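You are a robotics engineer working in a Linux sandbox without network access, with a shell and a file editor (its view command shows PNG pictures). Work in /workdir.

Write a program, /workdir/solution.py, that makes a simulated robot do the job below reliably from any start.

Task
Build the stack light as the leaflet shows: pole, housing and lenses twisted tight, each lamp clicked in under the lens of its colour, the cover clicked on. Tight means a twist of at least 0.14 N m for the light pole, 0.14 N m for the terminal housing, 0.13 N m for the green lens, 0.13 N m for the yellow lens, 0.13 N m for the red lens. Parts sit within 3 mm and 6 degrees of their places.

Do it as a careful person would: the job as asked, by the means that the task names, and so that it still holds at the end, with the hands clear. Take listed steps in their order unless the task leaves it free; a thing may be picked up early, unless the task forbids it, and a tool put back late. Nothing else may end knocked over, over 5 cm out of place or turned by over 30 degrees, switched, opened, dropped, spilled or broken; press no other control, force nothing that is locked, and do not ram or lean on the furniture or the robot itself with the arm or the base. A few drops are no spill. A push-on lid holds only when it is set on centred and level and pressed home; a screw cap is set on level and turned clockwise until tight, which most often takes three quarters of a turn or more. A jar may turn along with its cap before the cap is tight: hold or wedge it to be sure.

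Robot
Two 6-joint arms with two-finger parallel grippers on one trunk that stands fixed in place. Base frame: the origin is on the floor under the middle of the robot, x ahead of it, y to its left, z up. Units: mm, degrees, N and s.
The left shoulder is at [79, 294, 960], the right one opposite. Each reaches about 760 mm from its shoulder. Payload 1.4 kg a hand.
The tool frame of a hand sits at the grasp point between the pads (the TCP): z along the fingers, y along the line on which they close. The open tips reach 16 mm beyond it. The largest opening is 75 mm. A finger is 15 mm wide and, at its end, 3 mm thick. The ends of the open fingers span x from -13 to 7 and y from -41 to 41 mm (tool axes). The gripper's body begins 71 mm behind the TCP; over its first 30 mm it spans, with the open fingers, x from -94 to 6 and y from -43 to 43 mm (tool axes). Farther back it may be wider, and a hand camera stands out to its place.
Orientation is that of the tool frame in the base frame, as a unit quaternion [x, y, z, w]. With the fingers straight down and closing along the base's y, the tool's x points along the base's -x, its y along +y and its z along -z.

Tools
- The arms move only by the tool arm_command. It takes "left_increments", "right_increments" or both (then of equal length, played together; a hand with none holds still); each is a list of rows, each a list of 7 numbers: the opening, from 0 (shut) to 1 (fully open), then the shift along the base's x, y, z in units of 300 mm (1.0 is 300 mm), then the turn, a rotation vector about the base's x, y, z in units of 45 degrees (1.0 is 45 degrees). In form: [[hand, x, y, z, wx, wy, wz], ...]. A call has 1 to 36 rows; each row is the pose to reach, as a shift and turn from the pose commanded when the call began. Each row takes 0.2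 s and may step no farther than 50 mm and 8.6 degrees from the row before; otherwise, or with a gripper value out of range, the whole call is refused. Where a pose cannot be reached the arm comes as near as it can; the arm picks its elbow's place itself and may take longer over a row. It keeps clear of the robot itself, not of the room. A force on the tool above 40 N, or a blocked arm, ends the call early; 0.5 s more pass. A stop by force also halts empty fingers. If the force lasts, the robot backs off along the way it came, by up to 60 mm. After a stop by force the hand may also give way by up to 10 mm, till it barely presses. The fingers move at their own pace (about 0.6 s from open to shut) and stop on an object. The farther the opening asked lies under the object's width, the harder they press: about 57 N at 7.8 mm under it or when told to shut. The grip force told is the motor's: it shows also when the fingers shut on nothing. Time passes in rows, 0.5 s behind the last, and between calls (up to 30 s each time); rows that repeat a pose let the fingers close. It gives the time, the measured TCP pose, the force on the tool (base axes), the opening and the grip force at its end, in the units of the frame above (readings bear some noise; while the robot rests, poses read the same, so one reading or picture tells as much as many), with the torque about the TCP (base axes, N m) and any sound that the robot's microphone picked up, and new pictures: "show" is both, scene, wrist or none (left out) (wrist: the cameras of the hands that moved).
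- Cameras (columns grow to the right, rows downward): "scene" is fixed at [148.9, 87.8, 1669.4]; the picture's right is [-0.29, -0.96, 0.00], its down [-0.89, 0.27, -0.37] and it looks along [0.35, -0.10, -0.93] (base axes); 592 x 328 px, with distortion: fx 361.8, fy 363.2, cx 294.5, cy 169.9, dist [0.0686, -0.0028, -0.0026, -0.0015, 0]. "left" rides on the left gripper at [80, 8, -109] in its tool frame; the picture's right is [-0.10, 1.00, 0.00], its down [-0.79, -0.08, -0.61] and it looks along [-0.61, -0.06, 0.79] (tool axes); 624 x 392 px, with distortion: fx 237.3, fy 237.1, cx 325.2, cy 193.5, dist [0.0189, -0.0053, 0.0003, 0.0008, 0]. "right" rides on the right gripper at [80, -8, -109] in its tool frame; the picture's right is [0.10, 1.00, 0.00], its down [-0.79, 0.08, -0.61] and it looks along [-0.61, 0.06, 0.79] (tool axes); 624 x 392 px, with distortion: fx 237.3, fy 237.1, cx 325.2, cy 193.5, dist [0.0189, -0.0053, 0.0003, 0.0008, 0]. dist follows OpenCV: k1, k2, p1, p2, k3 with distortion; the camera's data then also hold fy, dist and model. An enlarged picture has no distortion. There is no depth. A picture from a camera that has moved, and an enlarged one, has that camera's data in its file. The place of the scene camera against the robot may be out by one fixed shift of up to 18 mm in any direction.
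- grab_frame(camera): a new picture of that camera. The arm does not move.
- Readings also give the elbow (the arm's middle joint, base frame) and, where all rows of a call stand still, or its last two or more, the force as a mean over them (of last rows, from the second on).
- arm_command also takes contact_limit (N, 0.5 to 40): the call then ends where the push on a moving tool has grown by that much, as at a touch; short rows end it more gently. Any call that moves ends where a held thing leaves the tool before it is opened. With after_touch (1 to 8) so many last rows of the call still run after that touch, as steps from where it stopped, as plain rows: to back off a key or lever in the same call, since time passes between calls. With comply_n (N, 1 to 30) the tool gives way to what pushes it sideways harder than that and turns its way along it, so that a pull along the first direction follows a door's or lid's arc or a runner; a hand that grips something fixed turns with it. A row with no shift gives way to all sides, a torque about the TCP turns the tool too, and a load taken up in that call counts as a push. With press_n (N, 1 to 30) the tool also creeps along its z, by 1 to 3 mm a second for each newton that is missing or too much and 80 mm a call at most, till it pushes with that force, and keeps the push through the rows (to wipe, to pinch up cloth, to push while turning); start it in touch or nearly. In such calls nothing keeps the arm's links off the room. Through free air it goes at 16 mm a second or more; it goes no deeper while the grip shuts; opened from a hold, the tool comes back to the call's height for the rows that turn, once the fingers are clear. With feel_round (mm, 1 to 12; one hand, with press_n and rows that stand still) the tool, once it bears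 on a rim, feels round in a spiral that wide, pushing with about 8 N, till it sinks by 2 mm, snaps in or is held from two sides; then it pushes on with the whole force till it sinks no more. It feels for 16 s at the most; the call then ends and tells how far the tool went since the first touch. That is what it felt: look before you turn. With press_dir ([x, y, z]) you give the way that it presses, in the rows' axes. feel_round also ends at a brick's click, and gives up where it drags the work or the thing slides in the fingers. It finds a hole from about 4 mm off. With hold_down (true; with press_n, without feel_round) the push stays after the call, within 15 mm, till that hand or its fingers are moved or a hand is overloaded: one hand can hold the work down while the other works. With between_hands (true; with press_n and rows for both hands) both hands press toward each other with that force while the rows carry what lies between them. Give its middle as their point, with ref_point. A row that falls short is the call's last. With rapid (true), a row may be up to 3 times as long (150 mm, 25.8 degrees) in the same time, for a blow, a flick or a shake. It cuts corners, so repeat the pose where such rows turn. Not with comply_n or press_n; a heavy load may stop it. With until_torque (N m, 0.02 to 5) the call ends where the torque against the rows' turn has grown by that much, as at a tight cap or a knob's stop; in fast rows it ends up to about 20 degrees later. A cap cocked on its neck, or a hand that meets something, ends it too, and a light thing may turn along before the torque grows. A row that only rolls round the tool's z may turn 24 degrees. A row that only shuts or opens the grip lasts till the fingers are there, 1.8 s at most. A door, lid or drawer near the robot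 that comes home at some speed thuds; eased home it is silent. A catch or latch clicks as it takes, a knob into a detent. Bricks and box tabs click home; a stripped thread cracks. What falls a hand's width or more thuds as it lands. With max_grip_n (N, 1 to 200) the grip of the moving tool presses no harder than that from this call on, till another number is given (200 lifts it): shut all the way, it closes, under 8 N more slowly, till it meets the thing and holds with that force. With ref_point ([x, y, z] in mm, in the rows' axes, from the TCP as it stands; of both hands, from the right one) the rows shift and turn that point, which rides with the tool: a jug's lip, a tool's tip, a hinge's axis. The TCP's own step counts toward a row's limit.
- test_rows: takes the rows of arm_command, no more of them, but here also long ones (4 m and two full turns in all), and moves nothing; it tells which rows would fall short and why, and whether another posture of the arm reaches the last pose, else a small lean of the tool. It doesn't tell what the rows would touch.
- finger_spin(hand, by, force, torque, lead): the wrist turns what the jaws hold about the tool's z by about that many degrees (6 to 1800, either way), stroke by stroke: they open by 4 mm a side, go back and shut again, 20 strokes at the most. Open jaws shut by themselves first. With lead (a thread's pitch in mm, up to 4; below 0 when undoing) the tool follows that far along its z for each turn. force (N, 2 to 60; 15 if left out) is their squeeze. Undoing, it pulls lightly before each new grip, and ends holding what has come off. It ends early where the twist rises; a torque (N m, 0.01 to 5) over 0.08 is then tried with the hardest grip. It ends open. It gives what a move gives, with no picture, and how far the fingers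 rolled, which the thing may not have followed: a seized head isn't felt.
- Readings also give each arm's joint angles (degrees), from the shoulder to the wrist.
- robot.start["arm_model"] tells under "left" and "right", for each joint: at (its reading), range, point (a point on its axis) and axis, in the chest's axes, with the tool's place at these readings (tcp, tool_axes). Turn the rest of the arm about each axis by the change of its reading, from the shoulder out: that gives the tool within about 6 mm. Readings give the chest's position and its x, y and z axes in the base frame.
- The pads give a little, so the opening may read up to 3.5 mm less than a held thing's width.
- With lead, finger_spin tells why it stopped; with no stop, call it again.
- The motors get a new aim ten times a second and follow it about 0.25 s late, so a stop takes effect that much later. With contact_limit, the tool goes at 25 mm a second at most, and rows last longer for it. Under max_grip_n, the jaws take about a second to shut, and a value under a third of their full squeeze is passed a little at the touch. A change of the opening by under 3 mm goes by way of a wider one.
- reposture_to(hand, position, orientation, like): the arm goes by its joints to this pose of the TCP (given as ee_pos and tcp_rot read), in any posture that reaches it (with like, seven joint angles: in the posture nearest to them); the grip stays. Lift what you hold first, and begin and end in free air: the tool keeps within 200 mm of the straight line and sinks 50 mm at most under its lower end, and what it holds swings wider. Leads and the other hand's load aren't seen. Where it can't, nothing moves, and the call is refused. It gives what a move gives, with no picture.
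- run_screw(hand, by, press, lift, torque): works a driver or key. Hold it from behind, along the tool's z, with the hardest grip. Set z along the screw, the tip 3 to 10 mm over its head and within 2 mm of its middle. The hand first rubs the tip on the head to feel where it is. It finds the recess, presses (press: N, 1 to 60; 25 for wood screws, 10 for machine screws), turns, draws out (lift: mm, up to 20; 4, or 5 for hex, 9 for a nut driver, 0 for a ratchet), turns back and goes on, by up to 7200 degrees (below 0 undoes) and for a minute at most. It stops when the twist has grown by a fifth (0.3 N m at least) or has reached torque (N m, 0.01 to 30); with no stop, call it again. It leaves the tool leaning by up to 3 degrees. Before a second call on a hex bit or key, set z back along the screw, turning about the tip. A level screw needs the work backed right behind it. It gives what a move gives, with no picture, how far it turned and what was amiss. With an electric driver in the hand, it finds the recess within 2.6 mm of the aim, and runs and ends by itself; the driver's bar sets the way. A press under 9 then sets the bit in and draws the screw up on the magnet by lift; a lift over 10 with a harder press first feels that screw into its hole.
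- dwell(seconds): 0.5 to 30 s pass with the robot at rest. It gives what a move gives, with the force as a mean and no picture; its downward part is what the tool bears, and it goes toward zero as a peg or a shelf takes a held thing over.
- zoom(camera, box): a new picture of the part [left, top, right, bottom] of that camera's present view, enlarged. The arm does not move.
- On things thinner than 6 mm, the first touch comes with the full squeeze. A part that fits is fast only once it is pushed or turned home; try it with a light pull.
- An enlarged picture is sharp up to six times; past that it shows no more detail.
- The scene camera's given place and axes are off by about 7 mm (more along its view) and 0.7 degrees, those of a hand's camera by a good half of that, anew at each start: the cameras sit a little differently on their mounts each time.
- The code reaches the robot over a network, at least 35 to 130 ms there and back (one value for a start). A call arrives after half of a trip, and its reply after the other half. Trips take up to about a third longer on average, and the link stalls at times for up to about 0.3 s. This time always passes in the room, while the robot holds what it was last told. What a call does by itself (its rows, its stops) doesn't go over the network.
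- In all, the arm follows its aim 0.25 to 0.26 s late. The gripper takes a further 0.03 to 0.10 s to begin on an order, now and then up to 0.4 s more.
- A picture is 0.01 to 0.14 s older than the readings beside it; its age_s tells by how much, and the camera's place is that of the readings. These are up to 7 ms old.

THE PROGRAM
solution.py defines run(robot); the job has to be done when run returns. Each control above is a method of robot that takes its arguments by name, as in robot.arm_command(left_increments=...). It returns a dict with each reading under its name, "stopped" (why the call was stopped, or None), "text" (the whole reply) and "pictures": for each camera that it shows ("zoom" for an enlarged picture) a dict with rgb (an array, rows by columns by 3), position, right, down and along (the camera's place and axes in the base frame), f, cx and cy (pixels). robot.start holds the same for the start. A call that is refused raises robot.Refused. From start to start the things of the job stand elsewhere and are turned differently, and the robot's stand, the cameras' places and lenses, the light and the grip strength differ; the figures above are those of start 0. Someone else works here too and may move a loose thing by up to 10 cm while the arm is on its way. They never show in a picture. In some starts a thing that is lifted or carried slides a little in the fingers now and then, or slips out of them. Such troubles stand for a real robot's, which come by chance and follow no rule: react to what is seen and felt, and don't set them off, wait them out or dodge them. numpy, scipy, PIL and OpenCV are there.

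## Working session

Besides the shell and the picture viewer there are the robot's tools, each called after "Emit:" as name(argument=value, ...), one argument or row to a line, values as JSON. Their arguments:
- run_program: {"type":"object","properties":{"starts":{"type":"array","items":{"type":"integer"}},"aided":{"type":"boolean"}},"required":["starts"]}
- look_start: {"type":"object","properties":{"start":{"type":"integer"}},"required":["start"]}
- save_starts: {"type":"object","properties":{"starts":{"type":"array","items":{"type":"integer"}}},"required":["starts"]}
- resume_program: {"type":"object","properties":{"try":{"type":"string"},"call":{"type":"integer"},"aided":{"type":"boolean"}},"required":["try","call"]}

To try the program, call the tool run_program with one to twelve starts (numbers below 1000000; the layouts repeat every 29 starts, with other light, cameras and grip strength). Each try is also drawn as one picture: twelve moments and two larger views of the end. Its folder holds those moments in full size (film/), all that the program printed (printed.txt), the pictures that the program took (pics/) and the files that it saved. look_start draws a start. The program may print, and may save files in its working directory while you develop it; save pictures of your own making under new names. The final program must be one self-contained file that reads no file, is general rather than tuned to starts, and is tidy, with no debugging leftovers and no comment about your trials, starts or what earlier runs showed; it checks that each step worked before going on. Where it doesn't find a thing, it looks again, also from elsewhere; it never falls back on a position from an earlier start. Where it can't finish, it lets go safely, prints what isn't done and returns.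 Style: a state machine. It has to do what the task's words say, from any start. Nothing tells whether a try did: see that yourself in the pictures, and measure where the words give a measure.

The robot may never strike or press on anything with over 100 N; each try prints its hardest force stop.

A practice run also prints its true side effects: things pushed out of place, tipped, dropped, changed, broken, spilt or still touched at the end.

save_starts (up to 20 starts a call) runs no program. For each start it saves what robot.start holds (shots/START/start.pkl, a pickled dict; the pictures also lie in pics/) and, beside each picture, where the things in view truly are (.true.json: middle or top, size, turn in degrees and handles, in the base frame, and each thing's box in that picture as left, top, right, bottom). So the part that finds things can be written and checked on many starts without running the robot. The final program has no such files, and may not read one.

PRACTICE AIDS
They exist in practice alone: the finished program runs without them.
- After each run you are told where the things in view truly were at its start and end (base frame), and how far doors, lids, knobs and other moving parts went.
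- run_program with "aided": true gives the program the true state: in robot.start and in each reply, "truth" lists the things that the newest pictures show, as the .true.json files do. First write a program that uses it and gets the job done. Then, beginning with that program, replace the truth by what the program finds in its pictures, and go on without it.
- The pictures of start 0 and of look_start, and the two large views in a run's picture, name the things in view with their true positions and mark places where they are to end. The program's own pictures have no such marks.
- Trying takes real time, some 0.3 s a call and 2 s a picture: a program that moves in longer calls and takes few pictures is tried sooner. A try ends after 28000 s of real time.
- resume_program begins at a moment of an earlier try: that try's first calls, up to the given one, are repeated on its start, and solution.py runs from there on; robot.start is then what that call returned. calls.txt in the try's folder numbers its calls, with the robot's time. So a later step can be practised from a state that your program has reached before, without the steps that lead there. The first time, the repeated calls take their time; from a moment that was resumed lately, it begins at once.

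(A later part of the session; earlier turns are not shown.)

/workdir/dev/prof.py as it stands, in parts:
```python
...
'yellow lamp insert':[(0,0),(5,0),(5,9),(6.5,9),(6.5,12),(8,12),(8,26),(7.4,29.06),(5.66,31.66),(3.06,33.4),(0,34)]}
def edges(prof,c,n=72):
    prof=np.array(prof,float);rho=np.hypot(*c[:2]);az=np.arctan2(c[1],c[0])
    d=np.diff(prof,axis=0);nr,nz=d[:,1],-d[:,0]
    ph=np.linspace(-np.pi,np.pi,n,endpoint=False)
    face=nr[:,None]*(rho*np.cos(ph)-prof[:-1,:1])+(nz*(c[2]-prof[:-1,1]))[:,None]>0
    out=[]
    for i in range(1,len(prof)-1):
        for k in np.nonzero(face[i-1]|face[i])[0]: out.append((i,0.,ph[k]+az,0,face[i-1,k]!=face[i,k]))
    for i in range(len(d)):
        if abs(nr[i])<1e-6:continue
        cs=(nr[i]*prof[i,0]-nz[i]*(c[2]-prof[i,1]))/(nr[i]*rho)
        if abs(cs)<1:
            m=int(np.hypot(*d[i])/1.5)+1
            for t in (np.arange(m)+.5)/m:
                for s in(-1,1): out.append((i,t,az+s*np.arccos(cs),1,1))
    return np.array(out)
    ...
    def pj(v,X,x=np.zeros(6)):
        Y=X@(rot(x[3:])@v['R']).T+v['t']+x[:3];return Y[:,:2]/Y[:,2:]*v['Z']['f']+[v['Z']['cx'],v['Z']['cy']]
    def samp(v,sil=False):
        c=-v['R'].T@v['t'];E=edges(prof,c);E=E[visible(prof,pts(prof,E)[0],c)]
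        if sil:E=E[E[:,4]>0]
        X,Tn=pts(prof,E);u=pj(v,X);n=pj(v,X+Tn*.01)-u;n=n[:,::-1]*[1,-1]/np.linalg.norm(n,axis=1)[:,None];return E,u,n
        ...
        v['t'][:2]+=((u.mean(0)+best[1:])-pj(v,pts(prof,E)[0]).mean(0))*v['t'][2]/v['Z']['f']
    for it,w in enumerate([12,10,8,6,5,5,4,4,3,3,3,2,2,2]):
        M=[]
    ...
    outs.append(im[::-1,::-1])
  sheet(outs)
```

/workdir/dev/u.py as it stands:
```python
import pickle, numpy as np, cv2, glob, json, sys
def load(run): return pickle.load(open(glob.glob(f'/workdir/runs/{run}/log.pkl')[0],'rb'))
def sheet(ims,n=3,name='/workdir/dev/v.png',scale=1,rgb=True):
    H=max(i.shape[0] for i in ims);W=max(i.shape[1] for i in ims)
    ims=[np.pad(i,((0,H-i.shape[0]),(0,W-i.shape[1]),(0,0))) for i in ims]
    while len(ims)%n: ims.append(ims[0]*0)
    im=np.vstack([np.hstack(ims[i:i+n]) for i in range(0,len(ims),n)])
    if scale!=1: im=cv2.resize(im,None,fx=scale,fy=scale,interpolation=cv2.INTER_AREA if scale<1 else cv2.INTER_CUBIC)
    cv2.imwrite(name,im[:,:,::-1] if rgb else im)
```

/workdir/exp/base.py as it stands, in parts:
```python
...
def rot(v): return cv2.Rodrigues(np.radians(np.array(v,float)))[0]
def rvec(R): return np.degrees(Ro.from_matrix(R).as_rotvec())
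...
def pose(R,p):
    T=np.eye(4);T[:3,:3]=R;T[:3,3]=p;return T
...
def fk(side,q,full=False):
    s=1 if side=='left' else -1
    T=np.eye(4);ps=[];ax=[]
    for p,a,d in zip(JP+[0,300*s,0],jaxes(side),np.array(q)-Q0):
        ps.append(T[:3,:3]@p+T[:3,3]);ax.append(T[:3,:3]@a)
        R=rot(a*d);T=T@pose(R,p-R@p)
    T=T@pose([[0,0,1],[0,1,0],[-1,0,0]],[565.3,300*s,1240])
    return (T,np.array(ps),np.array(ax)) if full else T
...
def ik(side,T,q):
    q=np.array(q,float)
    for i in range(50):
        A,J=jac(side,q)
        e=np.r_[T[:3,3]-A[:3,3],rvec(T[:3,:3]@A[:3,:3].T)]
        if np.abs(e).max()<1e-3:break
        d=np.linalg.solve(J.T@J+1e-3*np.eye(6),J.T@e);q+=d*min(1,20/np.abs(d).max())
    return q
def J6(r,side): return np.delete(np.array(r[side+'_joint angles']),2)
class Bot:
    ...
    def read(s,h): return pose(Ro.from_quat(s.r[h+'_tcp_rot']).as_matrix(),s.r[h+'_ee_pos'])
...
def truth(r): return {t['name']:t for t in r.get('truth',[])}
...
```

View /workdir/dev/v.png

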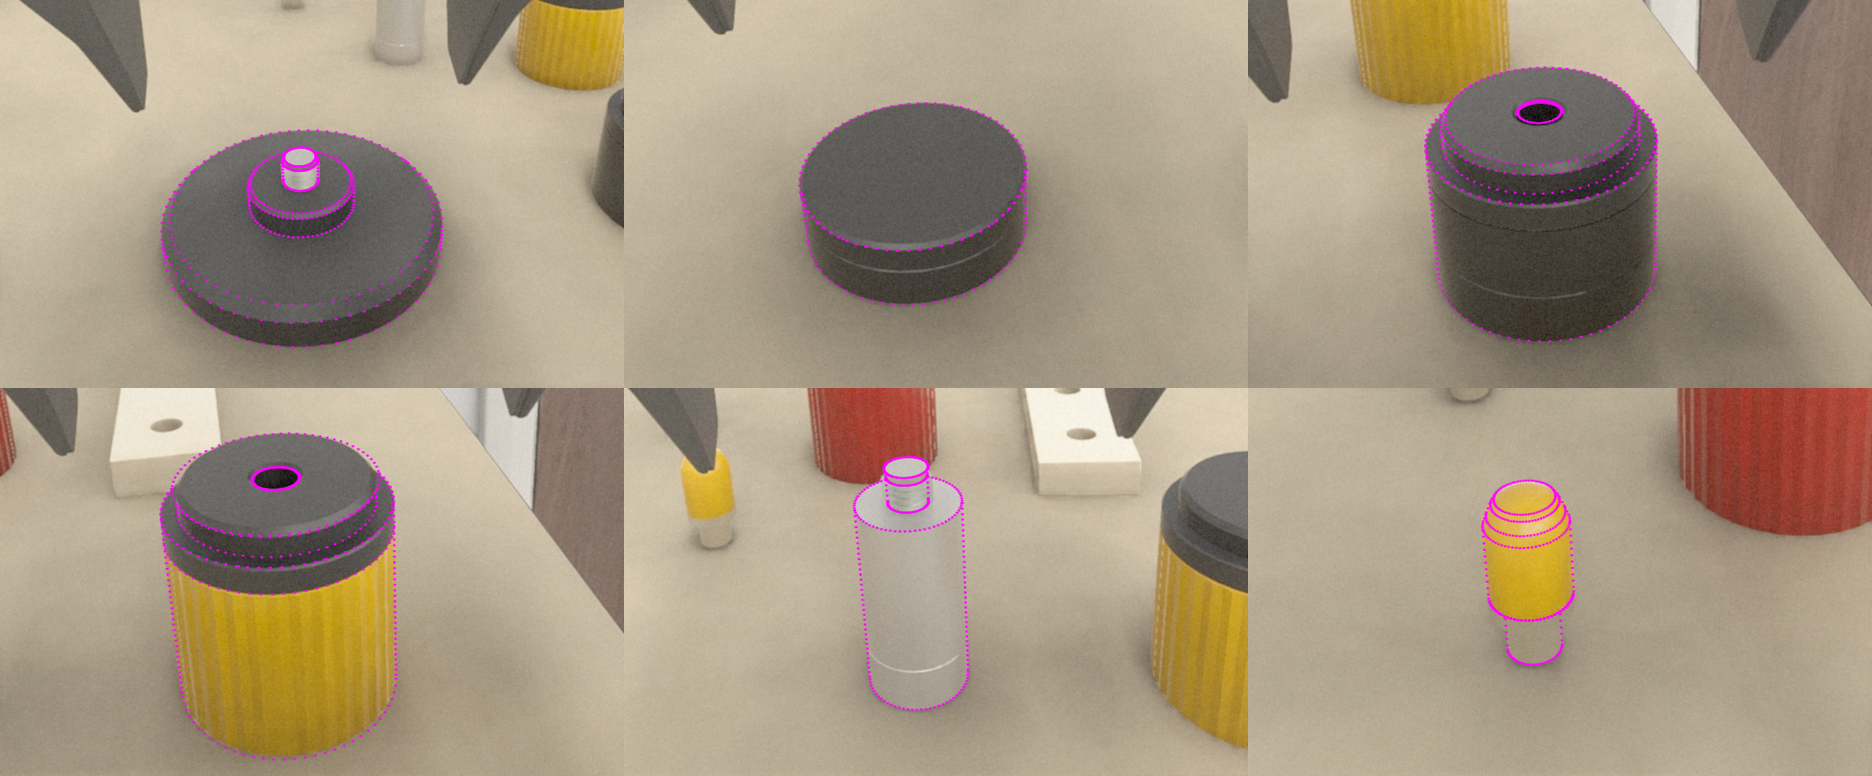

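```bash
cd /workdir/dev; python3 - <<'E'
import re
s=open('prof.py').read()
a=s.index("PR={");b=s.index("def edges")
s=s[:a]+'''PR={'light foot':[(0,0),(45,0),(45,9),(42,12),(17,12),(17,19),(16,20),(5.7,20),(5.7,26.5),(5,26.5),(5,29),(0,29)],
'top cover':[(0,0),(25,0),(25,13.8),(23.8,15),(0,15)],
'terminal housing':[(0,0),(25,0),(25,34),(21.5,34),(21.5,38.5),(20,40),(5.2,40),(0,40)],
'yellow lens':[(0,0),(24.7,0),(24.7,40),(25,40),(25,46),(21.5,46),(21.5,50.5),(20,52),(5.2,52),(0,52)],
'light pole':[(0,0),(12.5,0),(12.5,50),(5.7,50),(5.7,56.5),(5,56.5),(5,59),(0,59)],
'yellow lamp insert':[(0,0),(5,0),(5,8),(6.5,8),(6.5,12),(8,12),(8,26),(7.73,28.07),(6.93,30),(5.66,31.66),(4,32.93),(2.07,33.73),(0,34)]}
'''+s[b:]
s=s.replace("[12,10,8,6,5,5,4,4,3,3,3,2,2,2]","[12,10,8,6,5,4,3,3,2,2,2,2,2,2]").replace("it<3","it<6").replace("it>=3","it>=8")
s=s.replace("  sheet(outs)","""    if oi>=4:
        for v in V:
            E,u,n=samp(v);c=pj(v,np.array([[0,0,17. if oi==5 else 52]]))[0];m=np.array([[-2.,0,312+2*c[0]],[0,-2,194+2*c[1]]]);outs.append(cv2.warpAffine(v['Z']['rgb'],m,(624,388),flags=cv2.INTER_CUBIC))
  sheet(outs,4,scale=.75)""")
open('prof.py','w').write(s)
E
python3 prof.py
```

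```text
light foot [(0.0, 0.0), (44.99, 0.0), (45.0, 8.81), (42.09, 11.97), (16.97, 11.96), (16.97, 18.85), (16.41, 20.44), (5.83, 20.45), (5.82, 27.4), (5.14, 27.39), (5.13, 28.99), (0.0, 28.99)]
top cover [(-0.0, 0.0), (24.97, 0.0), (25.0, 13.79), (24.38, 14.89), (-0.0, 14.89)]
terminal housing [(-0.0, 0.0), (25.0, 0.0), (25.0, 34.01), (21.4, 34.0), (21.39, 38.37), (20.23, 39.97), (5.97, 40.0), (-0.0, 40.0)]
yellow lens [(-0.0, 0.0), (25.03, 0.0), (25.05, 40.03), (25.04, 40.03), (25.0, 45.97), (21.41, 45.96), (21.4, 50.33), (20.19, 51.89), (5.96, 51.92), (0.0, 51.93)]
light pole [(0.0, 0.0), (12.53, 0.0), (12.5, 49.91), (5.76, 49.92), (5.75, 57.12), (5.04, 57.1), (5.05, 58.97), (-0.0, 58.97)]
yellow lamp insert [(0.0, 0.0), (5.18, 0.0), (5.18, 8.44), (7.94, 8.44), (7.93, 11.61), (7.97, 11.62), (8.0, 23.94), (8.01, 27.04), (7.32, 28.6), (6.36, 30.76), (4.12, 32.43), (2.44, 33.49), (0.0, 34.0)]
```

View /workdir/dev/v.png

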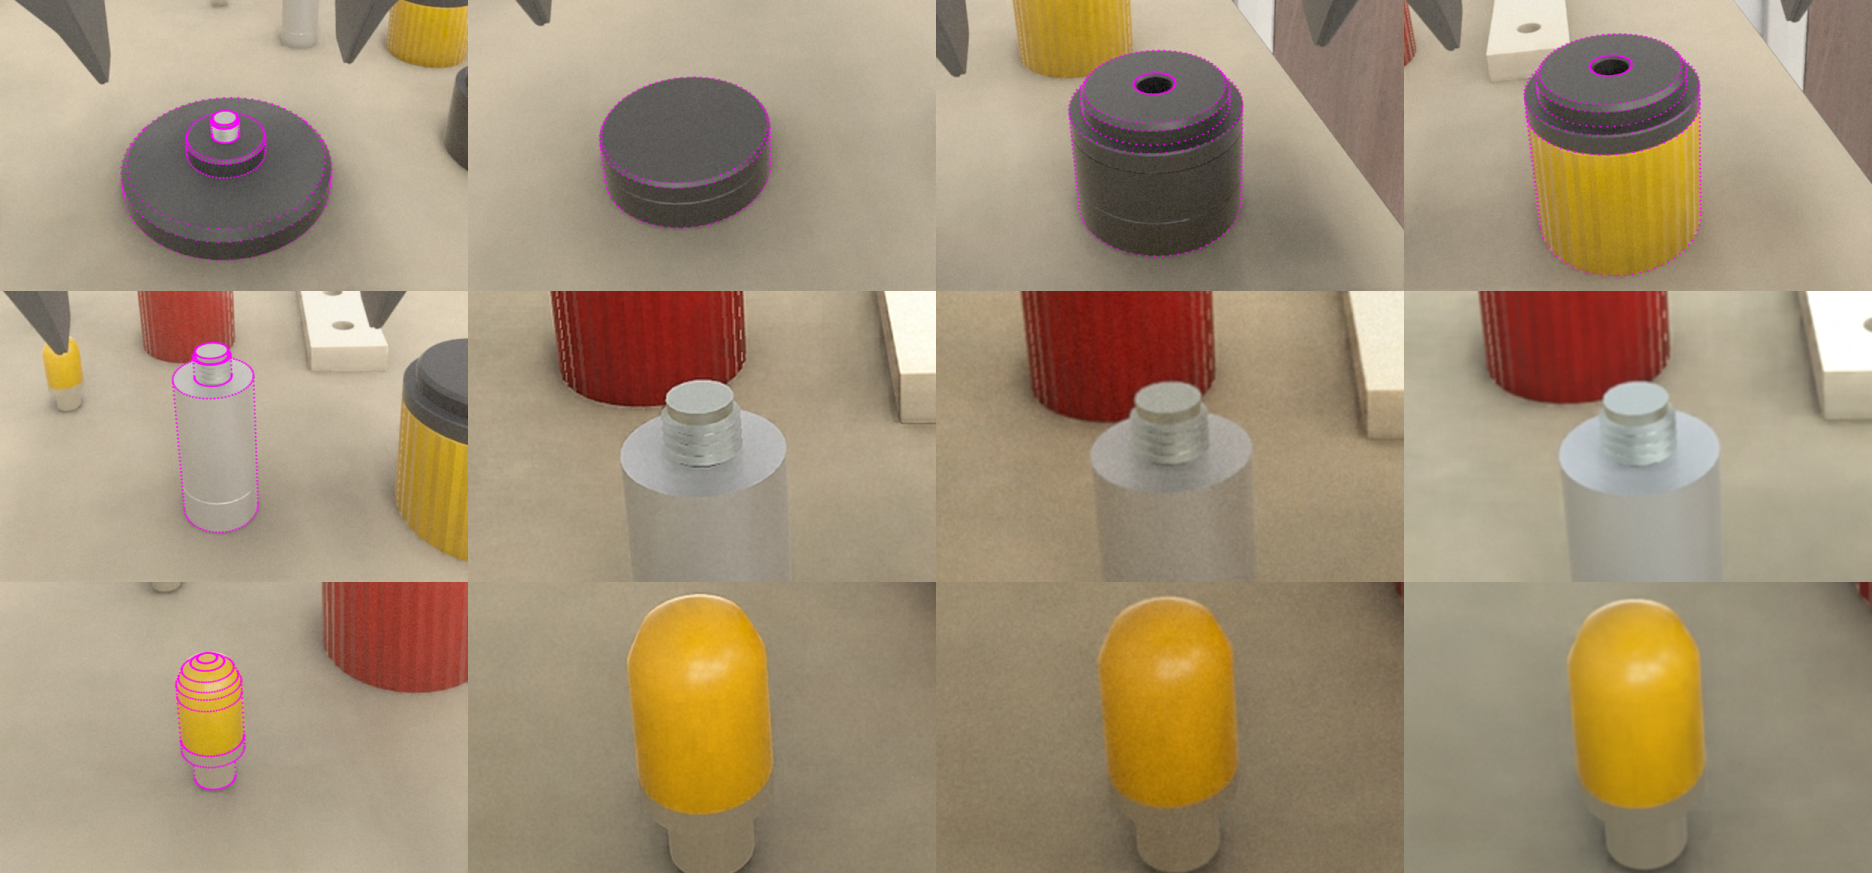

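```bash
cd /workdir; cat > exp/vis0.py <<'E'
BACK,BLACK,HOLE,STEEL,BEIGE,GREEN,YELLOW,RED=range(8)
def _top(z): return [(25,z,BLACK),(21.4,z,BLACK),(21.4,z+4.4,BLACK),(20.2,z+6,BLACK),(5.6,z+6,BLACK),(0,z+6,HOLE)]
def _stud(z): return [(5.8,z+7,STEEL),(5,z+7,STEEL),(5,z+9,STEEL),(0,z+9,STEEL)]
def _lamp(c): return [(5.1,0,BEIGE),(5.1,8.2,BEIGE),(8,8.2,BEIGE),(8,11.8,BEIGE),(8,27,c),(6.3,30.8,c),(4.1,32.7,c),(2.2,33.6,c),(0,34,c)]
def _lens(c): return [(25,0,c),(25,40,c)]+_top(46)
SHAPES={'light foot':[(45,0,BLACK),(45,9,BLACK),(42,12,BLACK),(17,12,BLACK),(17,19,BLACK),(16,20,BLACK),(5.8,20,BLACK)]+_stud(20),
'light pole':[(12.5,0,STEEL),(12.5,50,STEEL),(5.8,50,STEEL)]+_stud(50),
'terminal housing':[(25,0,BLACK)]+_top(34),'top cover':[(25,0,BLACK),(25,14,BLACK),(24.2,15,BLACK),(0,15,BLACK)]}
for n,c in(('green',GREEN),('yellow',YELLOW),('red',RED)): SHAPES[n+' lens']=_lens(c);SHAPES[n+' lamp insert']=_lamp(c)
SHAPES={n:np.array([(0,0,0)]+v,float) for n,v in SHAPES.items()}
COL=np.array([[160,148,122],[48,48,50],[12,12,12],[160,160,162],[150,140,120],[30,105,60],[205,150,20],[150,32,30.]])
def feat(rgb):
    l=np.log(np.asarray(rgb,np.float32)+20);return np.stack([l.mean(-1),1.5*(l[...,0]-l[...,1]),1.5*(l[...,:2].mean(-1)-l[...,2])],-1)
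class View:
    def __init__(s,p):
        rgb=p['rgb'];s.f=p['f'];s.c=np.array([p['cx'],p['cy']])
        if 'dist' in p:
            K=np.array([[p['f'],0,p['cx']],[0,p['fy'],p['cy']],[0,0,1]]);K2=K.copy();K2[1,1]=s.f
            mx,my=cv2.initUndistortRectifyMap(K,np.array(p['dist']),None,K2,rgb.shape[1::-1],cv2.CV_32FC1)
            rgb=cv2.remap(rgb,mx,my,cv2.INTER_CUBIC,borderMode=cv2.BORDER_REPLICATE)
        s.rgb=rgb;s.im=cv2.GaussianBlur(rgb.astype(np.float32),(0,0),0.7);s.size=np.array(rgb.shape[1::-1])
        R=np.array([p['right'],p['down'],p['along']]).T;U,_,Vt=np.linalg.svd(R);s.T=pose(U@Vt,p['position'])
        s.mask=np.zeros(rgb.shape[:2],np.uint8)
    def px(s,X): return X[...,:2]/X[...,2:]*s.f+s.c
    def ray(s,u): return np.concatenate([(u-s.c)/s.f,np.ones(u.shape[:-1]+(1,))],-1)
def cast(items,D):
    best=np.full(len(D),np.inf);who=np.full(len(D),-1);mat=np.zeros(len(D),int);dd=(D*D).sum(1)
    for k,(sh,p,a) in enumerate(items):
        mid=p+a*sh[:,1].max()/2;rad2=sh[:,0].max()**2+sh[:,1].max()**2/4
        I=np.nonzero(mid@mid-(D@mid)**2/dd<rad2+1)[0]
        if not len(I):continue
        z0=-p@a;dz=(D[I]@a)[:,None];A=dd[I,None]-dz**2;B=-(D[I]@p)[:,None]-z0*dz;C=p@p-z0**2
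        r1,r2,h1,h2=sh[:-1,0],sh[1:,0],sh[:-1,1],sh[1:,1];flat=h1==h2
        with np.errstate(all='ignore'):
            m=(r2-r1)/(h2-h1);r0=r1+m*(z0-h1);a2=A-(m*dz)**2;b2=B-r0*m*dz;c2=C-r0**2
            t=np.where(flat,(h1-z0)/dz,(-b2-np.sqrt(b2*b2-a2*c2))/a2)
            z=z0+t*dz;rr=np.sqrt(A*t*t+2*B*t+C)
            ok=np.where(flat,(rr-r1)*(rr-r2)<=0,(z>=h1)&(z<=h2))&(t>0)
        t=np.where(ok,t,np.inf);j=t.argmin(1);t=t.min(1);new=t<best[I];I=I[new]
        best[I]=t[new];who[I]=k;mat[I]=sh[1:,2][j[new]]
    return best,who,mat
def outline(items,v,gap=2.5):
    Xs=[];Ts=[];Ks=[]
    for k,(sh,p,a) in enumerate(items):
        mid=p+a*sh[:,1].max()/2
        if mid[2]<35:continue
        h=-p@a;e1=-p-h*a;rho=np.linalg.norm(e1)+1e-9;e1/=rho;e2=np.cross(a,e1);step=gap*mid[2]/v.f
        d=np.diff(sh[:,:2],axis=0);off=-d[:,1]*sh[:-1,0]-d[:,0]*(h-sh[:-1,1])
        for i in range(len(d)):
            if i:
                ph=np.linspace(-np.pi,np.pi,int(6.28*sh[i,0]/step)+4,endpoint=False)
                f1=d[i-1,1]*rho*np.cos(ph)+off[i-1]>0;f2=d[i,1]*rho*np.cos(ph)+off[i]>0
                ph=ph[(f1!=f2)|(f1&(sh[i,2]!=sh[i+1,2]))][:,None]
                Xs.append(p+a*sh[i,1]+sh[i,0]*(np.cos(ph)*e1+np.sin(ph)*e2));Ts.append(np.cos(ph)*e2-np.sin(ph)*e1);Ks.append(np.full(len(ph),k))
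            if abs(off[i])<d[i,1]*rho:
                cs=-off[i]/(d[i,1]*rho);m=int(np.hypot(*d[i])/step+.7);rz=sh[i,:2]+d[i]*((np.arange(m)+.5)/max(m,1))[:,None]
                for sg in(-1,1):
                    e=cs*e1+sg*np.sqrt(1-cs*cs)*e2
                    Xs.append(p+rz[:,1:]*a+rz[:,:1]*e);Ts.append(np.tile(d[i,0]*e+d[i,1]*a,(m,1)));Ks.append(np.full(m,k))
    if not Xs: return None
    X=np.vstack(Xs);Tn=np.vstack(Ts);K=np.concatenate(Ks);u=v.px(X)
    ok=(u>6).all(1)&(u<v.size-7).all(1)&(X[:,2]>20);X,Tn,K,u=X[ok],Tn[ok],K[ok],u[ok]
    n=(v.px(X+Tn*1e-3)-u)[:,::-1]*[1,-1];n/=np.linalg.norm(n,axis=1)[:,None]+1e-15
    S=[cast(items,v.ray(u+n*o)) for o in(-2,-.15,.15,2)]
    near=np.minimum(S[1][0],S[2][0]);who=np.where(S[1][0]<S[2][0],S[1][1],S[2][1])
    ok=(who==K)&(abs(near-X[:,2])<5)&(S[1][2]!=S[2][2])&(S[0][2]==S[1][2])&(S[2][2]==S[3][2])&(v.mask[u[:,1].astype(int),u[:,0].astype(int)]==0)
    return dict(X=X[ok],K=K[ok],u=u[ok],n=n[ok],m0=S[1][2][ok],m1=S[2][2][ok])
def search(v,E,w):
    s=np.arange(-w-2,w+2.01,.5);P=(E['u'][:,None]+E['n'][:,None]*s[:,None]).astype(np.float32)
    c=cv2.remap(v.im,P[...,0],P[...,1],cv2.INTER_LINEAR,borderMode=cv2.BORDER_REPLICATE)
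    F=feat(c);f0=feat(COL)[E['m0']];f1=feat(COL)[E['m1']];df=f1-f0;mag=np.linalg.norm(df,axis=1)
    st=F[:,8:]-F[:,:-8];al=(st*df[:,None]).sum(2)/mag[:,None];cs=al/(np.linalg.norm(st,axis=2)+1e-3)
    dc=COL[E['m1']]-COL[E['m0']];pale=(mag<.45)&(E['m0']!=HOLE)&(E['m1']!=HOLE);dc[pale]-=(dc[pale]@COL[0])[:,None]*COL[0]/(COL[0]@COL[0]);dm=np.linalg.norm(dc,axis=1)
    g=((c[:,5:-3]-c[:,3:-5])*dc[:,None]).sum(2)/dm[:,None]**2
    pk=(g[:,1:-1]>=g[:,:-2])&(g[:,1:-1]>g[:,2:])
    sc=np.where(pk&(cs[:,1:-1]>.4),np.minimum(g[:,1:-1],.5)*cs[:,1:-1]*np.exp(-.5*(s[5:-5]/w)**2),0);k=sc.argmax(1)+1;I=np.arange(len(k))
    a,b,c_=g[I,k-1],g[I,k],g[I,k+1];d=s[4:-4][k]+.25*(a-c_)/np.minimum(a-2*b+c_,-1e-9)
    wt=(sc.max(1)>.06)*np.clip(dm/100,.3,1)*(mag>.15)
    return np.where(wt>0,d,0),wt
def shift(v,E,rad):
    F=cv2.GaussianBlur(feat(v.im),(0,0),1.5);gx=cv2.Sobel(F,-1,1,0)/8;gy=cv2.Sobel(F,-1,0,1)/8
    df=feat(COL)[E['m1']]-feat(COL)[E['m0']];df/=np.maximum((df*df).sum(1),.1)[:,None]
    I=np.arange(0,len(df),max(1,len(df)//200));o=np.arange(-rad,rad+1,2);G=np.stack(np.meshgrid(o,o),-1).reshape(-1,2)
    q=np.clip(np.round(E['u'][I]+G[:,None]).astype(int),0,v.size-1)
    g=((gx[q[...,1],q[...,0]]*E['n'][I,:1]+gy[q[...,1],q[...,0]]*E['n'][I,1:])*df[I]).sum(2)
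    sc=np.clip(g,-.05,.12).mean(1);return G[sc.argmax()],sc.max()
def twistjac(v,E):
    X=E['X'];n=E['n'];g=np.c_[n,-(n*X[:,:2]).sum(1)/X[:,2]]*v.f/X[:,2:]
    return g
def draw(v,E,d=None,wt=None,sc=1):
    im=cv2.resize(v.rgb,None,fx=sc,fy=sc,interpolation=cv2.INTER_CUBIC)
    for i,p in enumerate(E['u']):
        good=wt is None or (wt[i]>0 and abs(d[i])<1)
        cv2.circle(im,tuple(int(a) for a in ((p+.5)*sc-.5)*16),10,(0,255,255) if good else (255,0,255),-1,cv2.LINE_AA,4)
    return im
E
cat > dev/cal1.py <<'E'
exec(open('/workdir/exp/base.py').read());exec(open('/workdir/exp/vis0.py').read())
from u import *
POLY=np.array([(130,392),(130,280),(250,150),(290,150),(290,270),(375,270),(370,140),(415,140),(570,270),(570,392)])
def fitcam(v,W):
    T=v.T.copy();cv2.fillPoly(v.mask,[POLY],1)
    it=lambda:[(SHAPES[n],T[:3,:3].T@(p-T[:3,3]),T[2,:3].copy()) for n,p in W.items()]
    E=outline(it(),v);sh,sc=shift(v,E,30)
    for w in(None,8,6,4,3,2,2,2):
        E=outline(it(),v)
        d,wt=search(v,E,w) if w else (E['n']@sh,np.ones(len(E['n'])))
        g=twistjac(v,E);J=np.c_[g,np.cross(E['X'],g)*np.pi/180];x=np.zeros(6)
        for k in range(4):
            r=d-J@x;ww=wt**2/(1+(r/((w or 50)/5))**2)
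            H=(J.T*ww)@J+np.diag([1e-3 if w else 100]*3+[1e-3,1e-3,1e-3 if w else 1e4]);x=np.linalg.solve(H,(J.T*ww)@d)
        T=T@np.linalg.inv(pose(rot(x[3:]),x[:3]))
    return T,E,d,wt,H
if __name__=='__main__':
  out={}
  for s in(0,29,58):
    L=load(f'006_start{s}');W={n:np.array(t['centre'][:2]+[740.]) for n,t in truth(L[0][2]).items() if n in SHAPES}
    ims=[];R=[];t0=time.time()
    for n,k,r,c in L:
        if n!='arm_command':continue
        v=View(r['pictures']['left']);T,E,d,wt,H=fitcam(v,W);good=(wt>0)&(abs(d)<1)
        R.append(dict(T=T,T0=v.T,H=H,q=J6(r,'left'),tcp=pose(Ro.from_quat(r['left_tcp_rot']).as_matrix(),r['left_ee_pos']),cmd=c['left'],good=good.mean(),n=len(set(E['K'][good])),rms=d[good].std(),bias=np.median((d*np.where(E['m1']==0,1,-1))[good&(E['m0']+E['m1']==1)])))
        ims.append(draw(v,E,d,wt))
    print(s,time.time()-t0,np.array([r['good'] for r in R]),np.median([r['rms'] for r in R]),np.nanmedian([r['bias'] for r in R]));out[s]=R
  sheet(ims[:6]);pickle.dump(out,open('cal1.pkl','wb'))
E
cd dev; python3 cal1.py
```

```text
0 5.244762659072876 [0.82 0.85 0.93 0.88 0.93 0.95 0.91 0.86 0.9  0.94 0.87 0.77 0.85 0.88 0.9  0.87 0.81 0.83 0.82 0.81 0.89 0.79 0.83 0.81 0.88 0.88 0.84 0.82 0.88 0.83 0.86 0.81 0.83 0.83 0.67 0.74 0.7  0.73 0.83
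 0.78 0.83 0.79 0.81 0.82 0.9  0.85 0.88 0.67 0.8  0.73] 0.3654996841228376 -0.10477480705371561
29 5.188390731811523 [0.77 0.79 0.88 0.79 0.89 0.9  0.87 0.8  0.88 0.91 0.83 0.69 0.82 0.82 0.86 0.83 0.73 0.78 0.71 0.79 0.81 0.77 0.77 0.8  0.85 0.82 0.76 0.74 0.88 0.78 0.78 0.77 0.79 0.73 0.63 0.68 0.69 0.72 0.73
 0.68 0.69 0.66 0.77 0.71 0.85 0.81 0.83 0.6  0.73 0.55] 0.4030762462230886 -0.1618412726654717
58 4.910290956497192 [0.82 0.81 0.9  0.82 0.89 0.93 0.87 0.81 0.88 0.89 0.84 0.65 0.83 0.84 0.88 0.86 0.74 0.78 0.82 0.77 0.82 0.81 0.81 0.81 0.86 0.84 0.81 0.78 0.85 0.84 0.82 0.81 0.83 0.77 0.64 0.67 0.68 0.66 0.81
 0.78 0.73 0.79 0.73 0.79 0.85 0.8  0.83 0.57 0.74 0.6 ] 0.3936230126313148 -0.17655688593615054
```

View /workdir/dev/v.png

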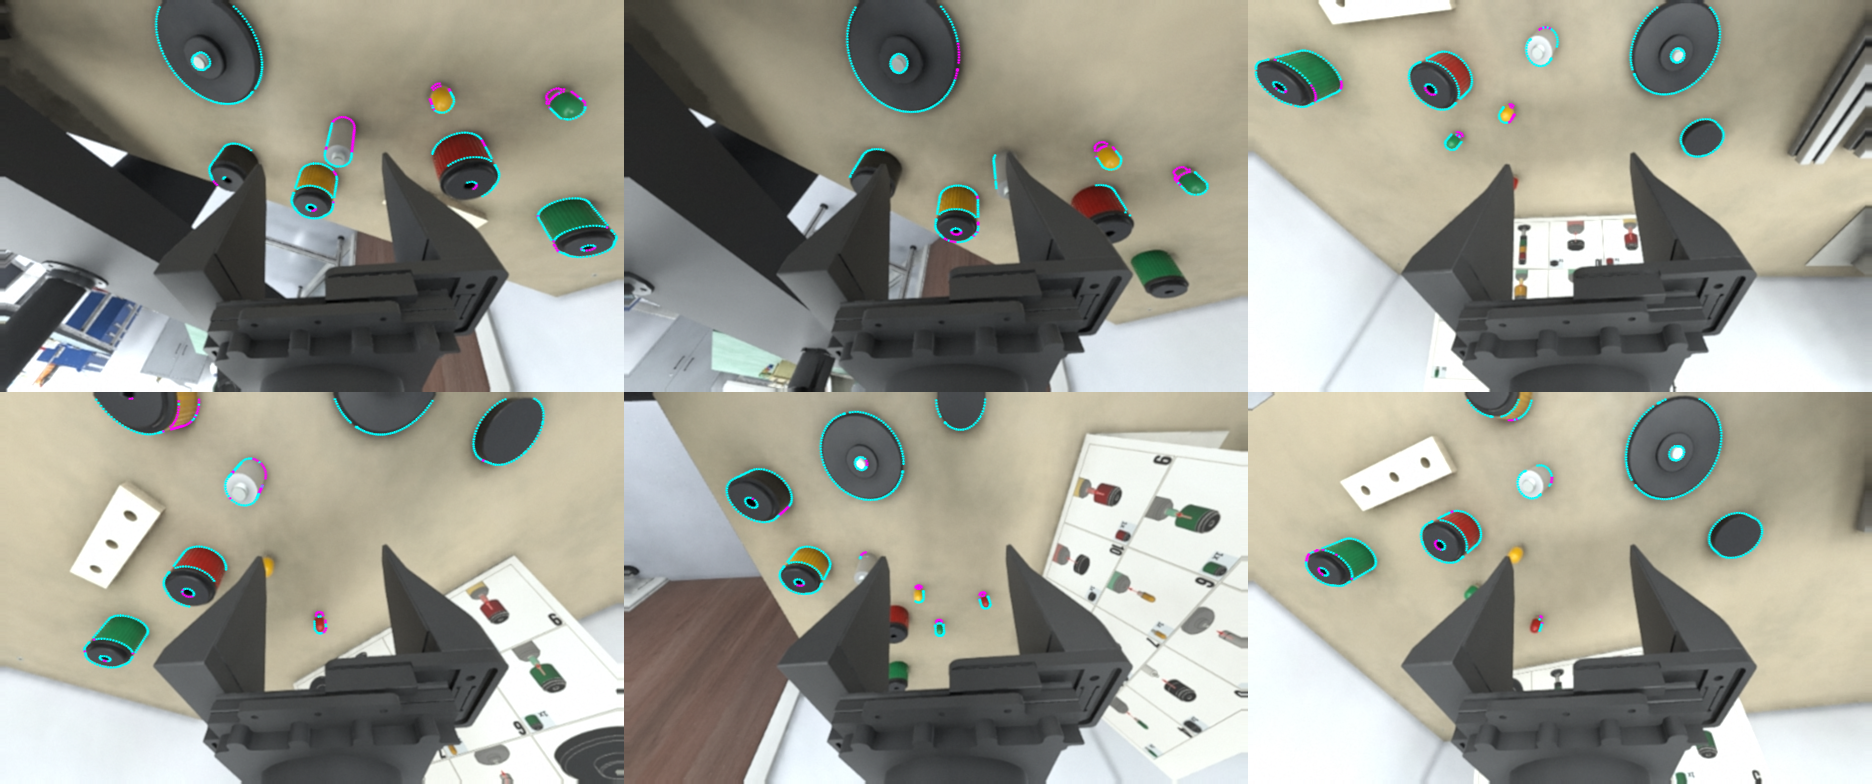

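```bash
cd /workdir/dev; cat > cal2.py <<'E'
exec(open('/workdir/exp/base.py').read())
from scipy.optimize import least_squares
out=pickle.load(open('cal1.pkl','rb'))
Rm=np.array([[-9.77,99.52,0.04],[-78.7,-7.7,-61.22],[-60.92,-6.01,79.07]]).T;U,_,Vt=np.linalg.svd(Rm);M=pose(U@Vt,[80.2,7.8,-109])
def grav(q):
    T,ps,ax=fk('left',q,True)
    ms=[(1,1.47,(ps[1]+ps[2])/2),(2,.98,(ps[2]+ps[3])/2),(3,.47,ps[4]),(4,.4,ps[5]),(5,.7,(T@[-44,0,-100,1])[:3])]
    return np.array([sum(np.cross(c-ps[j],[0,0,-9.81*m])@ax[j] for l,m,c in ms if l>=j) for j in range(6)])/1000
for s,R in out.items():
    R=R[:-6]
    G=np.array([grav(r['q']) for r in R]);Q=np.array([ik('left',r['tcp'],r['q']) for r in R])
    def model(x,i): return fk('left',Q[i]+x[:6]+x[12:18]*G[i])@M@pose(rot(x[9:12]),x[6:9])
    def res(x):
        o=[]
        for i,r in enumerate(R):
            D=np.linalg.inv(model(x,i))@r['T'];o.append(np.r_[D[:3,3],rvec(D[:3,:3])*4])
        return np.r_[np.ravel(o),x[:6]/3,x[6:9]/3,x[9:12]/2,x[12:]/1]
    x=least_squares(res,np.zeros(18)).x
    print(s,'off',x[:6],'mount',x[6:12],'flex',x[12:]);e=res(x)[:-18].reshape(-1,6);print('rms',e.std(0)/[1,1,1,4,4,4])
    dq=np.array([ik('left',r['T']@np.linalg.inv(M@pose(rot(x[9:12]),x[6:9])),Q[i])-Q[i] for i,r in enumerate(R)])
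    print('joint res',(dq-x[:6]-x[12:]*G).std(0))
    if s==0:
        for i in range(len(R)): print(Q[i].round(),dq[i],G[i][1:5].round(1),R[i]['n'])
E
python3 cal2.py
```

```text
0 off [ 0.22 -3.05  4.6  -1.43  0.26  1.36] mount [-1.43 -2.64  9.07  0.38 -0.6   0.67] flex [ 0.    0.13 -0.66  2.11  1.41  0.  ]
rms [1.42 1.54 0.79 0.24 0.23 0.28]
joint res [0.27 0.53 0.96 0.68 0.23 0.37]
[ 32.  51.  56.  82.  79. -77.] [ 0.25 -1.54  1.35 -1.72  0.7   1.83] [11.6  5.  -0.1  0.1] 8
[ 34.  33.  90.  60.  83. -59.] [ 0.42 -1.44  0.77 -0.3   0.42  1.36] [9.6 4.9 0.1 0.1] 7
[25. 31. 72. 72. 93. 71.] [ 0.7  -1.07  0.22 -0.32  0.36  1.19] [ 9.8  5.4  0.3 -0. ] 7
[27. 48. 60. 73. 94. 36.] [ 0.19 -1.04  0.41 -0.64  0.1   1.67] [11.5  5.2  0.1 -0. ] 7
[ 22.  26.  79.  72.  95. -17.] [ 0.83 -1.51  0.45 -0.35  0.43  2.28] [ 9.1  5.4  0.3 -0. ] 7
[22. 40. 67. 74. 82. 53.] [-0.04 -1.21  0.39 -0.38  0.49  0.8 ] [10.7  5.2  0.1  0.1] 7
[ 29.   1. 113.  50.  94. -33.] [ 1.   -2.02  0.5   0.31  0.68  2.4 ] [ 5.8  5.6  0.6 -0. ] 7
[32. 49. 61. 74. 85.  8.] [ 0.08 -1.51  1.36 -1.72  0.47  1.17] [11.5  5.1  0.1  0.1] 7
[ 20.  27.  92.  71.  82. -61.] [ 0.53 -1.82  1.04 -1.28  0.37  1.96] [ 8.7  4.8 -0.1  0.1] 6
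[ 10.  27.  87.  68.  76. -19.] [ 0.21 -2.01  1.26 -0.9   0.36  0.78] [9.  5.1 0.1 0.1] 8
[10. 25. 89. 68. 76. 56.] [ 0.11 -1.2   0.07 -0.11  0.32  0.65] [8.8 5.1 0.1 0.1] 7
[  9.  25. 101.  35.  93.  53.] [ 0.53 -2.07  1.2  -0.04  0.14  1.49] [ 9.1  5.4  0.7 -0. ] 3
[13. 21. 90. 77. 94. 49.] [ 0.19 -1.2   0.03 -0.82  0.08  1.44] [ 8.1  5.  -0.1 -0. ] 7
[ 9. 42. 70. 71. 78.  2.] [ 0.18 -2.02  1.82 -1.46  0.36  1.39] [10.8  5.2  0.1  0.1] 7
[ 33.  -1. 120.  46.  89. -66.] [ 0.73 -2.22  0.62  0.24  0.53  2.08] [5.4 5.5 0.6 0. ] 9
[ 29.  21.  86.  56.  87. -65.] [ 0.96 -2.24  1.49 -0.82  0.94  1.57] [8.8 5.8 0.7 0. ] 8
[ 32.  58.  41.  78.  87. -33.] [ 0.24 -1.65  1.95 -1.72  0.44  0.9 ] [12.5  5.3  0.3  0. ] 7
[ 23.  40.  73.  61.  85. -15.] [ 0.57 -1.92  1.78 -1.08  0.74  1.32] [10.9  5.4  0.4  0.1] 8
[ 29.  49.  49.  74. 102.  17.] [ 0.34 -0.5  -0.96  0.47 -0.02  1.07] [11.9  5.5  0.4 -0.1] 6
[28. 56. 45. 87. 90.  8.] [ 0.46 -2.81  3.65 -3.19  0.48  1.68] [12.1  5.  -0.1  0. ] 8
[32. 56. 46. 87. 89.  8.] [ 0.38 -1.33  1.04 -1.44  0.6   1.79] [12.1  5.  -0.1  0. ] 7
[28. 56. 45. 87. 89.  8.] [ 0.39 -2.48  3.06 -2.73  0.24  1.52] [12.1  5.  -0.1  0. ] 8
[23. 57. 45. 87. 89.  8.] [ 0.25 -2.07  2.39 -2.3   0.14  1.27] [12.1  5.  -0.1  0. ] 7
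[27. 56. 45. 87. 89.  8.] [ 0.05 -1.96  2.22 -2.22  0.25  1.4 ] [12.1  5.  -0.1  0. ] 7
[28. 61. 45. 87. 89.  8.] [ 0.15 -2.22  2.66 -2.59  0.34  1.6 ] [12.3  4.9 -0.2  0. ] 5
[28. 60. 45. 87. 89.  8.] [ 0.13 -1.96  2.6  -2.51  0.25  1.42] [12.3  4.9 -0.2  0. ] 6
[27. 55. 45. 87. 89.  8.] [ 0.1  -2.28  2.97 -2.65  0.32  1.44] [12.   5.1 -0.   0. ] 7
[28. 56. 45. 87. 89.  8.] [-0.01 -1.95  2.13 -2.09  0.13  1.28] [12.1  5.  -0.1  0. ] 7
[28. 56. 50. 87. 89.  8.] [ 0.17 -1.6   1.48 -1.83  0.41  1.55] [12.   4.9 -0.2  0. ] 5
[28. 56. 46. 87. 89.  8.] [ 0.12 -1.89  2.03 -2.09  0.39  1.4 ] [12.1  5.  -0.1  0. ] 7
[28. 57. 41. 88. 89.  8.] [ 0.05 -2.21  2.63 -2.16  0.22  1.42] [12.2  5.1  0.   0. ] 5
[28. 57. 44. 88. 89.  8.] [ 0.15 -2.49  3.   -2.7   0.28  1.6 ] [12.1  5.  -0.   0. ] 6
[27. 56. 45. 87. 89.  8.] [ 0.15 -2.11  2.29 -2.28  0.24  1.41] [12.1  5.  -0.1  0. ] 7
[28. 56. 45. 83. 89.  8.] [-0.03 -1.78  1.93 -1.56  0.08  1.29] [12.2  5.1  0.   0. ] 5
[28. 56. 47. 77. 89.  8.] [ 0.06 -0.83 -0.06  0.05  0.4   1.04] [12.4  5.3  0.2  0. ] 4
[28. 56. 46. 81. 89.  8.] [ 0.05 -1.42  1.09 -1.31  0.32  1.14] [12.3  5.2  0.1  0. ] 5
[28. 56. 47. 81. 93.  8.] [ 0.07 -1.06  0.4  -0.8   0.    1.22] [12.2  5.2  0.1 -0. ] 5
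[28. 56. 47. 81. 90.  8.] [ 0.06 -1.39  1.   -1.21  0.39  1.11] [12.2  5.2  0.1  0. ] 5
[28. 56. 46. 81. 85.  8.] [-0.03 -1.68  1.75 -1.73  0.35  1.09] [12.2  5.2  0.1  0.1] 6
[28. 56. 47. 81. 88.  8.] [ 0.08 -1.11  0.51 -0.84 -0.01  1.05] [12.2  5.2  0.1  0. ] 6
[28. 56. 46. 82. 88. 12.] [-0.21 -1.86  2.28 -2.2  -0.43  0.86] [12.2  5.1  0.1  0. ] 5
[28. 56. 46. 81. 88.  8.] [-0.02 -2.    2.28 -1.93 -0.05  1.32] [12.2  5.2  0.1  0. ] 6
[27. 56. 46. 82. 88.  3.] [ 0.34 -1.91  2.04 -1.79  0.38  1.67] [12.2  5.2  0.1  0. ] 6
[28. 56. 46. 82. 88.  6.] [ 0.15 -2.12  2.49 -2.12  0.06  1.23] [12.2  5.2  0.1  0. ] 6
29 off [ 0.16 -3.34  3.93 -0.79  0.26  0.44] mount [-0.27 -8.47  6.81  0.13 -0.26 -0.23] flex [-0.    0.16 -0.67  2.39  2.08  0.  ]
rms [2.32 2.29 1.02 0.39 0.42 0.37]
joint res [0.44 0.87 1.65 1.18 0.51 0.44]
58 off [ 0.19 -3.2   4.43 -0.92  0.31 -0.66] mount [ 1.28 -0.75  3.96  0.09  0.45 -0.77] flex [-0.    0.14 -0.73  2.4   1.35  0.  ]
rms [2.01 2.03 0.99 0.3  0.31 0.29]
joint res [0.39 0.69 1.28 0.91 0.36 0.43]
```

```bash
cd /workdir/dev; cat > cal3.py <<'E'
from cal1 import *
out=pickle.load(open('cal1.pkl','rb'))
for s,R in out.items():
    L=load(f'006_start{s}');W={n:np.array(t['centre'][:2]+[740.]) for n,t in truth(L[0][2]).items() if n in SHAPES};W0={n:p.copy() for n,p in W.items()}
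    V=[View(r['pictures']['left']) for n,k,r,c in L if n=='arm_command'];N=len(V);no=len(W)
    for v in V: cv2.fillPoly(v.mask,[POLY],1)
    cls=[(0,1),(1,2),(1,3),(0,3),(0,5),(0,6),(0,7),(1,5),(1,6),(1,7)];nb=len(cls)+4;bias=np.zeros(nb)
    for it in range(5):
        n=6*N+2*no+nb;H=np.zeros((n,n));b=np.zeros(n);al=[]
        for i,(v,r) in enumerate(zip(V,R)):
            T=r['T'];E=outline([(SHAPES[n],T[:3,:3].T@(p-T[:3,3]),T[2,:3].copy()) for n,p in W.items()],v);d,wt=search(v,E,2);g=twistjac(v,E)
            J=np.zeros((len(d),n));J[:,6*i:6*i+6]=np.c_[g,np.cross(E['X'],g)*np.pi/180];gw=g@T[:3,:3].T
            for a in(0,1):J[np.arange(len(d)),6*N+2*E['K']+a]=gw[:,a]
            for k,(a,c) in enumerate(cls):J[:,n-nb+k]=1.*((E['m0']==a)&(E['m1']==c))-1.*((E['m0']==c)&(E['m1']==a))
            xy=(E['u']-v.c)/v.f;rn=(xy*E['n']).sum(1);J[:,-4]=rn;J[:,-3:-1]=E['n'];J[:,-1]=rn*(xy**2).sum(1)
            wt=wt*(abs(J[:,n-nb:-4]).sum(1)>0)
            d=d-J[:,-nb:]@bias;ww=wt**2/(1+(d/.3)**2);H+=(J.T*ww)@J;b+=(J.T*ww)@d;r['H']=H[6*i:6*i+6,6*i:6*i+6].copy()
            al.append(np.c_[d,abs(J[:,n-nb:-4]).argmax(1)][wt>0])
        pr=np.r_[np.full(6*N,1e-3),np.full(2*no,1.),np.full(nb,1e-2)];H+=np.diag(pr);b[6*N:6*N+2*no]-=np.ravel([(W[n]-W0[n])[:2] for n in W])
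        x=np.linalg.solve(H,b);bias+=x[-nb:]
        for i,r in enumerate(R): r['T']=r['T']@np.linalg.inv(pose(rot(x[6*i+3:6*i+6]),x[6*i:6*i+3]))
        for k,n in enumerate(W): W[n][:2]+=x[6*N+2*k:6*N+2*k+2]
    al=np.vstack(al);print(s,'bias',bias,'\n mad',np.array([1.48*np.median(abs(al[al[:,1]==k,0])) for k in range(len(cls))]),'\n',np.ravel([(W[n]-W0[n])[:2] for n in W]))
pickle.dump(out,open('cal3.pkl','wb'))
E
python3 cal3.py; sed -i 's/cal1.pkl/cal3.pkl/; s/if s==0:/if s==-1:/' cal2.py; python3 cal2.py
```

```text
0 bias [ 0.31  0.39  0.22  0.09  0.3   0.53  0.36 -0.37 -0.44 -0.42 -0.26 -0.53 -0.11 -0.22] 
 mad [0.18 0.67 0.3  0.28 0.18 0.3  0.2  0.15 0.16 0.15] 
 [ 0.56 -0.19  0.28 -0.15  0.05  0.11 -0.64  0.34  0.55 -0.08 -0.24 -0.34 -0.06  0.36 -0.51 -0.28 -0.3   0.68  0.3  -0.43]
29 bias [ 0.54  0.62  0.18  0.1   0.43  0.67  0.53 -0.47 -0.65 -0.54 -0.44 -0.71  0.32 -0.35] 
 mad [0.2  0.69 0.35 0.41 0.2  0.3  0.2  0.17 0.16 0.18] 
 [ 0.72 -0.27  0.19  0.    0.24  0.28 -0.76  0.42  0.77 -0.37 -0.28 -0.28 -0.08  0.54 -0.81 -0.2  -0.32  0.73  0.35 -0.85]
58 bias [ 0.53  0.67  0.16  0.09  0.41  0.61  0.52 -0.46 -0.59 -0.55 -0.66 -0.78  0.27 -0.37] 
 mad [0.19 0.65 0.32 0.27 0.17 0.28 0.2  0.13 0.15 0.14] 
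 [ 0.83 -0.29  0.26 -0.02  0.3   0.26 -0.87  0.53  0.7  -0.37 -0.38 -0.24 -0.02  0.45 -0.95 -0.18 -0.34  0.77  0.47 -0.91]
0 off [ 0.28 -2.33  3.76 -2.1   0.21  1.48] mount [-1.59 -1.08  6.69  0.25 -0.6   0.79] flex [ 0.    0.09 -0.38  1.34  0.81  0.  ]
rms [0.94 1.04 0.63 0.18 0.24 0.23]
joint res [0.16 0.31 0.55 0.43 0.17 0.29]
29 off [ 0.25 -2.41  3.28 -1.93  0.18  0.7 ] mount [-0.6  -5.31  3.59  0.03 -0.2   0.1 ] flex [-0.    0.09 -0.32  1.33  0.78  0.  ]
rms [0.87 1.14 0.65 0.15 0.18 0.17]
joint res [0.18 0.31 0.55 0.39 0.17 0.21]
58 off [ 0.23 -2.27  3.2  -1.85  0.16 -0.42] mount [ 0.94  1.51  1.59 -0.08  0.45 -0.47] flex [ 0.    0.08 -0.32  1.29  0.88  0.  ]
rms [0.85 0.95 0.64 0.13 0.19 0.18]
joint res [0.17 0.3  0.52 0.36 0.16 0.2 ]
```

```bash
cd /workdir/dev; python3 - <<'E'
s=open('../exp/vis0.py').read()
s=s.replace("s.im=cv2.GaussianBlur(rgb.astype(np.float32),(0,0),0.7);","s.im=cv2.GaussianBlur(rgb.astype(np.float32),(0,0),0.7);s.lin=cv2.GaussianBlur((rgb.astype(np.float32)/255)**GAM,(0,0),0.6);s.c=s.c-.5;")
s=s.replace("dc=COL[E['m1']]-COL[E['m0']];","c=cv2.remap(v.lin,P[...,0],P[...,1],cv2.INTER_CUBIC,borderMode=cv2.BORDER_REPLICATE);LIN=(COL/255)**GAM;dc=LIN[E['m1']]-LIN[E['m0']];")
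s=s.replace("(dc[pale]@COL[0])[:,None]*COL[0]/(COL[0]@COL[0])","(dc[pale]@LIN[0])[:,None]*LIN[0]/(LIN[0]@LIN[0])").replace("np.clip(dm/100,.3,1)","np.clip(dm/.15,.3,1)")
s="GAM=2.2\n"+s
open('../exp/vis0.py','w').write(s)
E
python3 cal3.py; python3 cal2.py
```

```text
0 bias [ 0.18  0.08  0.35  0.19  0.15  0.24  0.2  -0.29 -0.3  -0.14  0.67  0.18  0.79 -0.14] 
 mad [0.16 0.57 0.34 0.22 0.17 0.3  0.16 0.16 0.15 0.17] 
 [ 0.4  -0.24  0.   -0.12  0.02  0.2  -0.4   0.22  0.49  0.11  0.27 -0.6  -0.24  0.51 -0.33 -0.3  -0.3   0.63  0.1  -0.42]
29 bias [ 0.23  0.11  0.44  0.29  0.13  0.32  0.2  -0.27 -0.41 -0.17  0.39  0.2   0.77 -0.21] 
 mad [0.18 0.56 0.36 0.4  0.2  0.39 0.2  0.24 0.16 0.21] 
 [ 0.56 -0.33 -0.03 -0.06  0.24  0.29 -0.56  0.23  0.57  0.09  0.03 -0.55 -0.15  0.65 -0.52 -0.33 -0.33  0.73  0.19 -0.71]
58 bias [ 0.23  0.19  0.42  0.25  0.14  0.33  0.2  -0.29 -0.38 -0.19  0.34  0.17  0.79 -0.28] 
 mad [0.17 0.52 0.36 0.25 0.16 0.33 0.18 0.17 0.15 0.17] 
 [ 0.6  -0.32  0.02 -0.06  0.25  0.32 -0.55  0.27  0.55  0.09  0.06 -0.61 -0.16  0.62 -0.64 -0.31 -0.35  0.76  0.2  -0.75]
0 off [ 0.35 -2.73  4.03 -1.99  0.32  1.49] mount [-1.52 -2.03  6.52  0.14 -0.57  0.69] flex [ 0.    0.11 -0.44  1.56  0.97  0.  ]
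rms [1.03 1.22 0.64 0.21 0.24 0.24]
joint res [0.19 0.38 0.67 0.5  0.19 0.32]
29 off [ 0.34 -2.67  3.46 -1.85  0.31  0.7 ] mount [-0.49 -5.92  2.99 -0.01 -0.13 -0.01] flex [ 0.    0.11 -0.37  1.5   0.82  0.  ]
rms [0.9  1.25 0.63 0.18 0.17 0.17]
joint res [0.21 0.35 0.62 0.43 0.18 0.23]
58 off [ 0.33 -2.71  3.4  -1.71  0.32 -0.41] mount [ 1.05  0.46  1.33 -0.13  0.52 -0.6 ] flex [-0.    0.1  -0.37  1.54  0.99  0.  ]
rms [0.92 1.2  0.65 0.18 0.2  0.19]
joint res [0.21 0.35 0.62 0.45 0.19 0.25]
```

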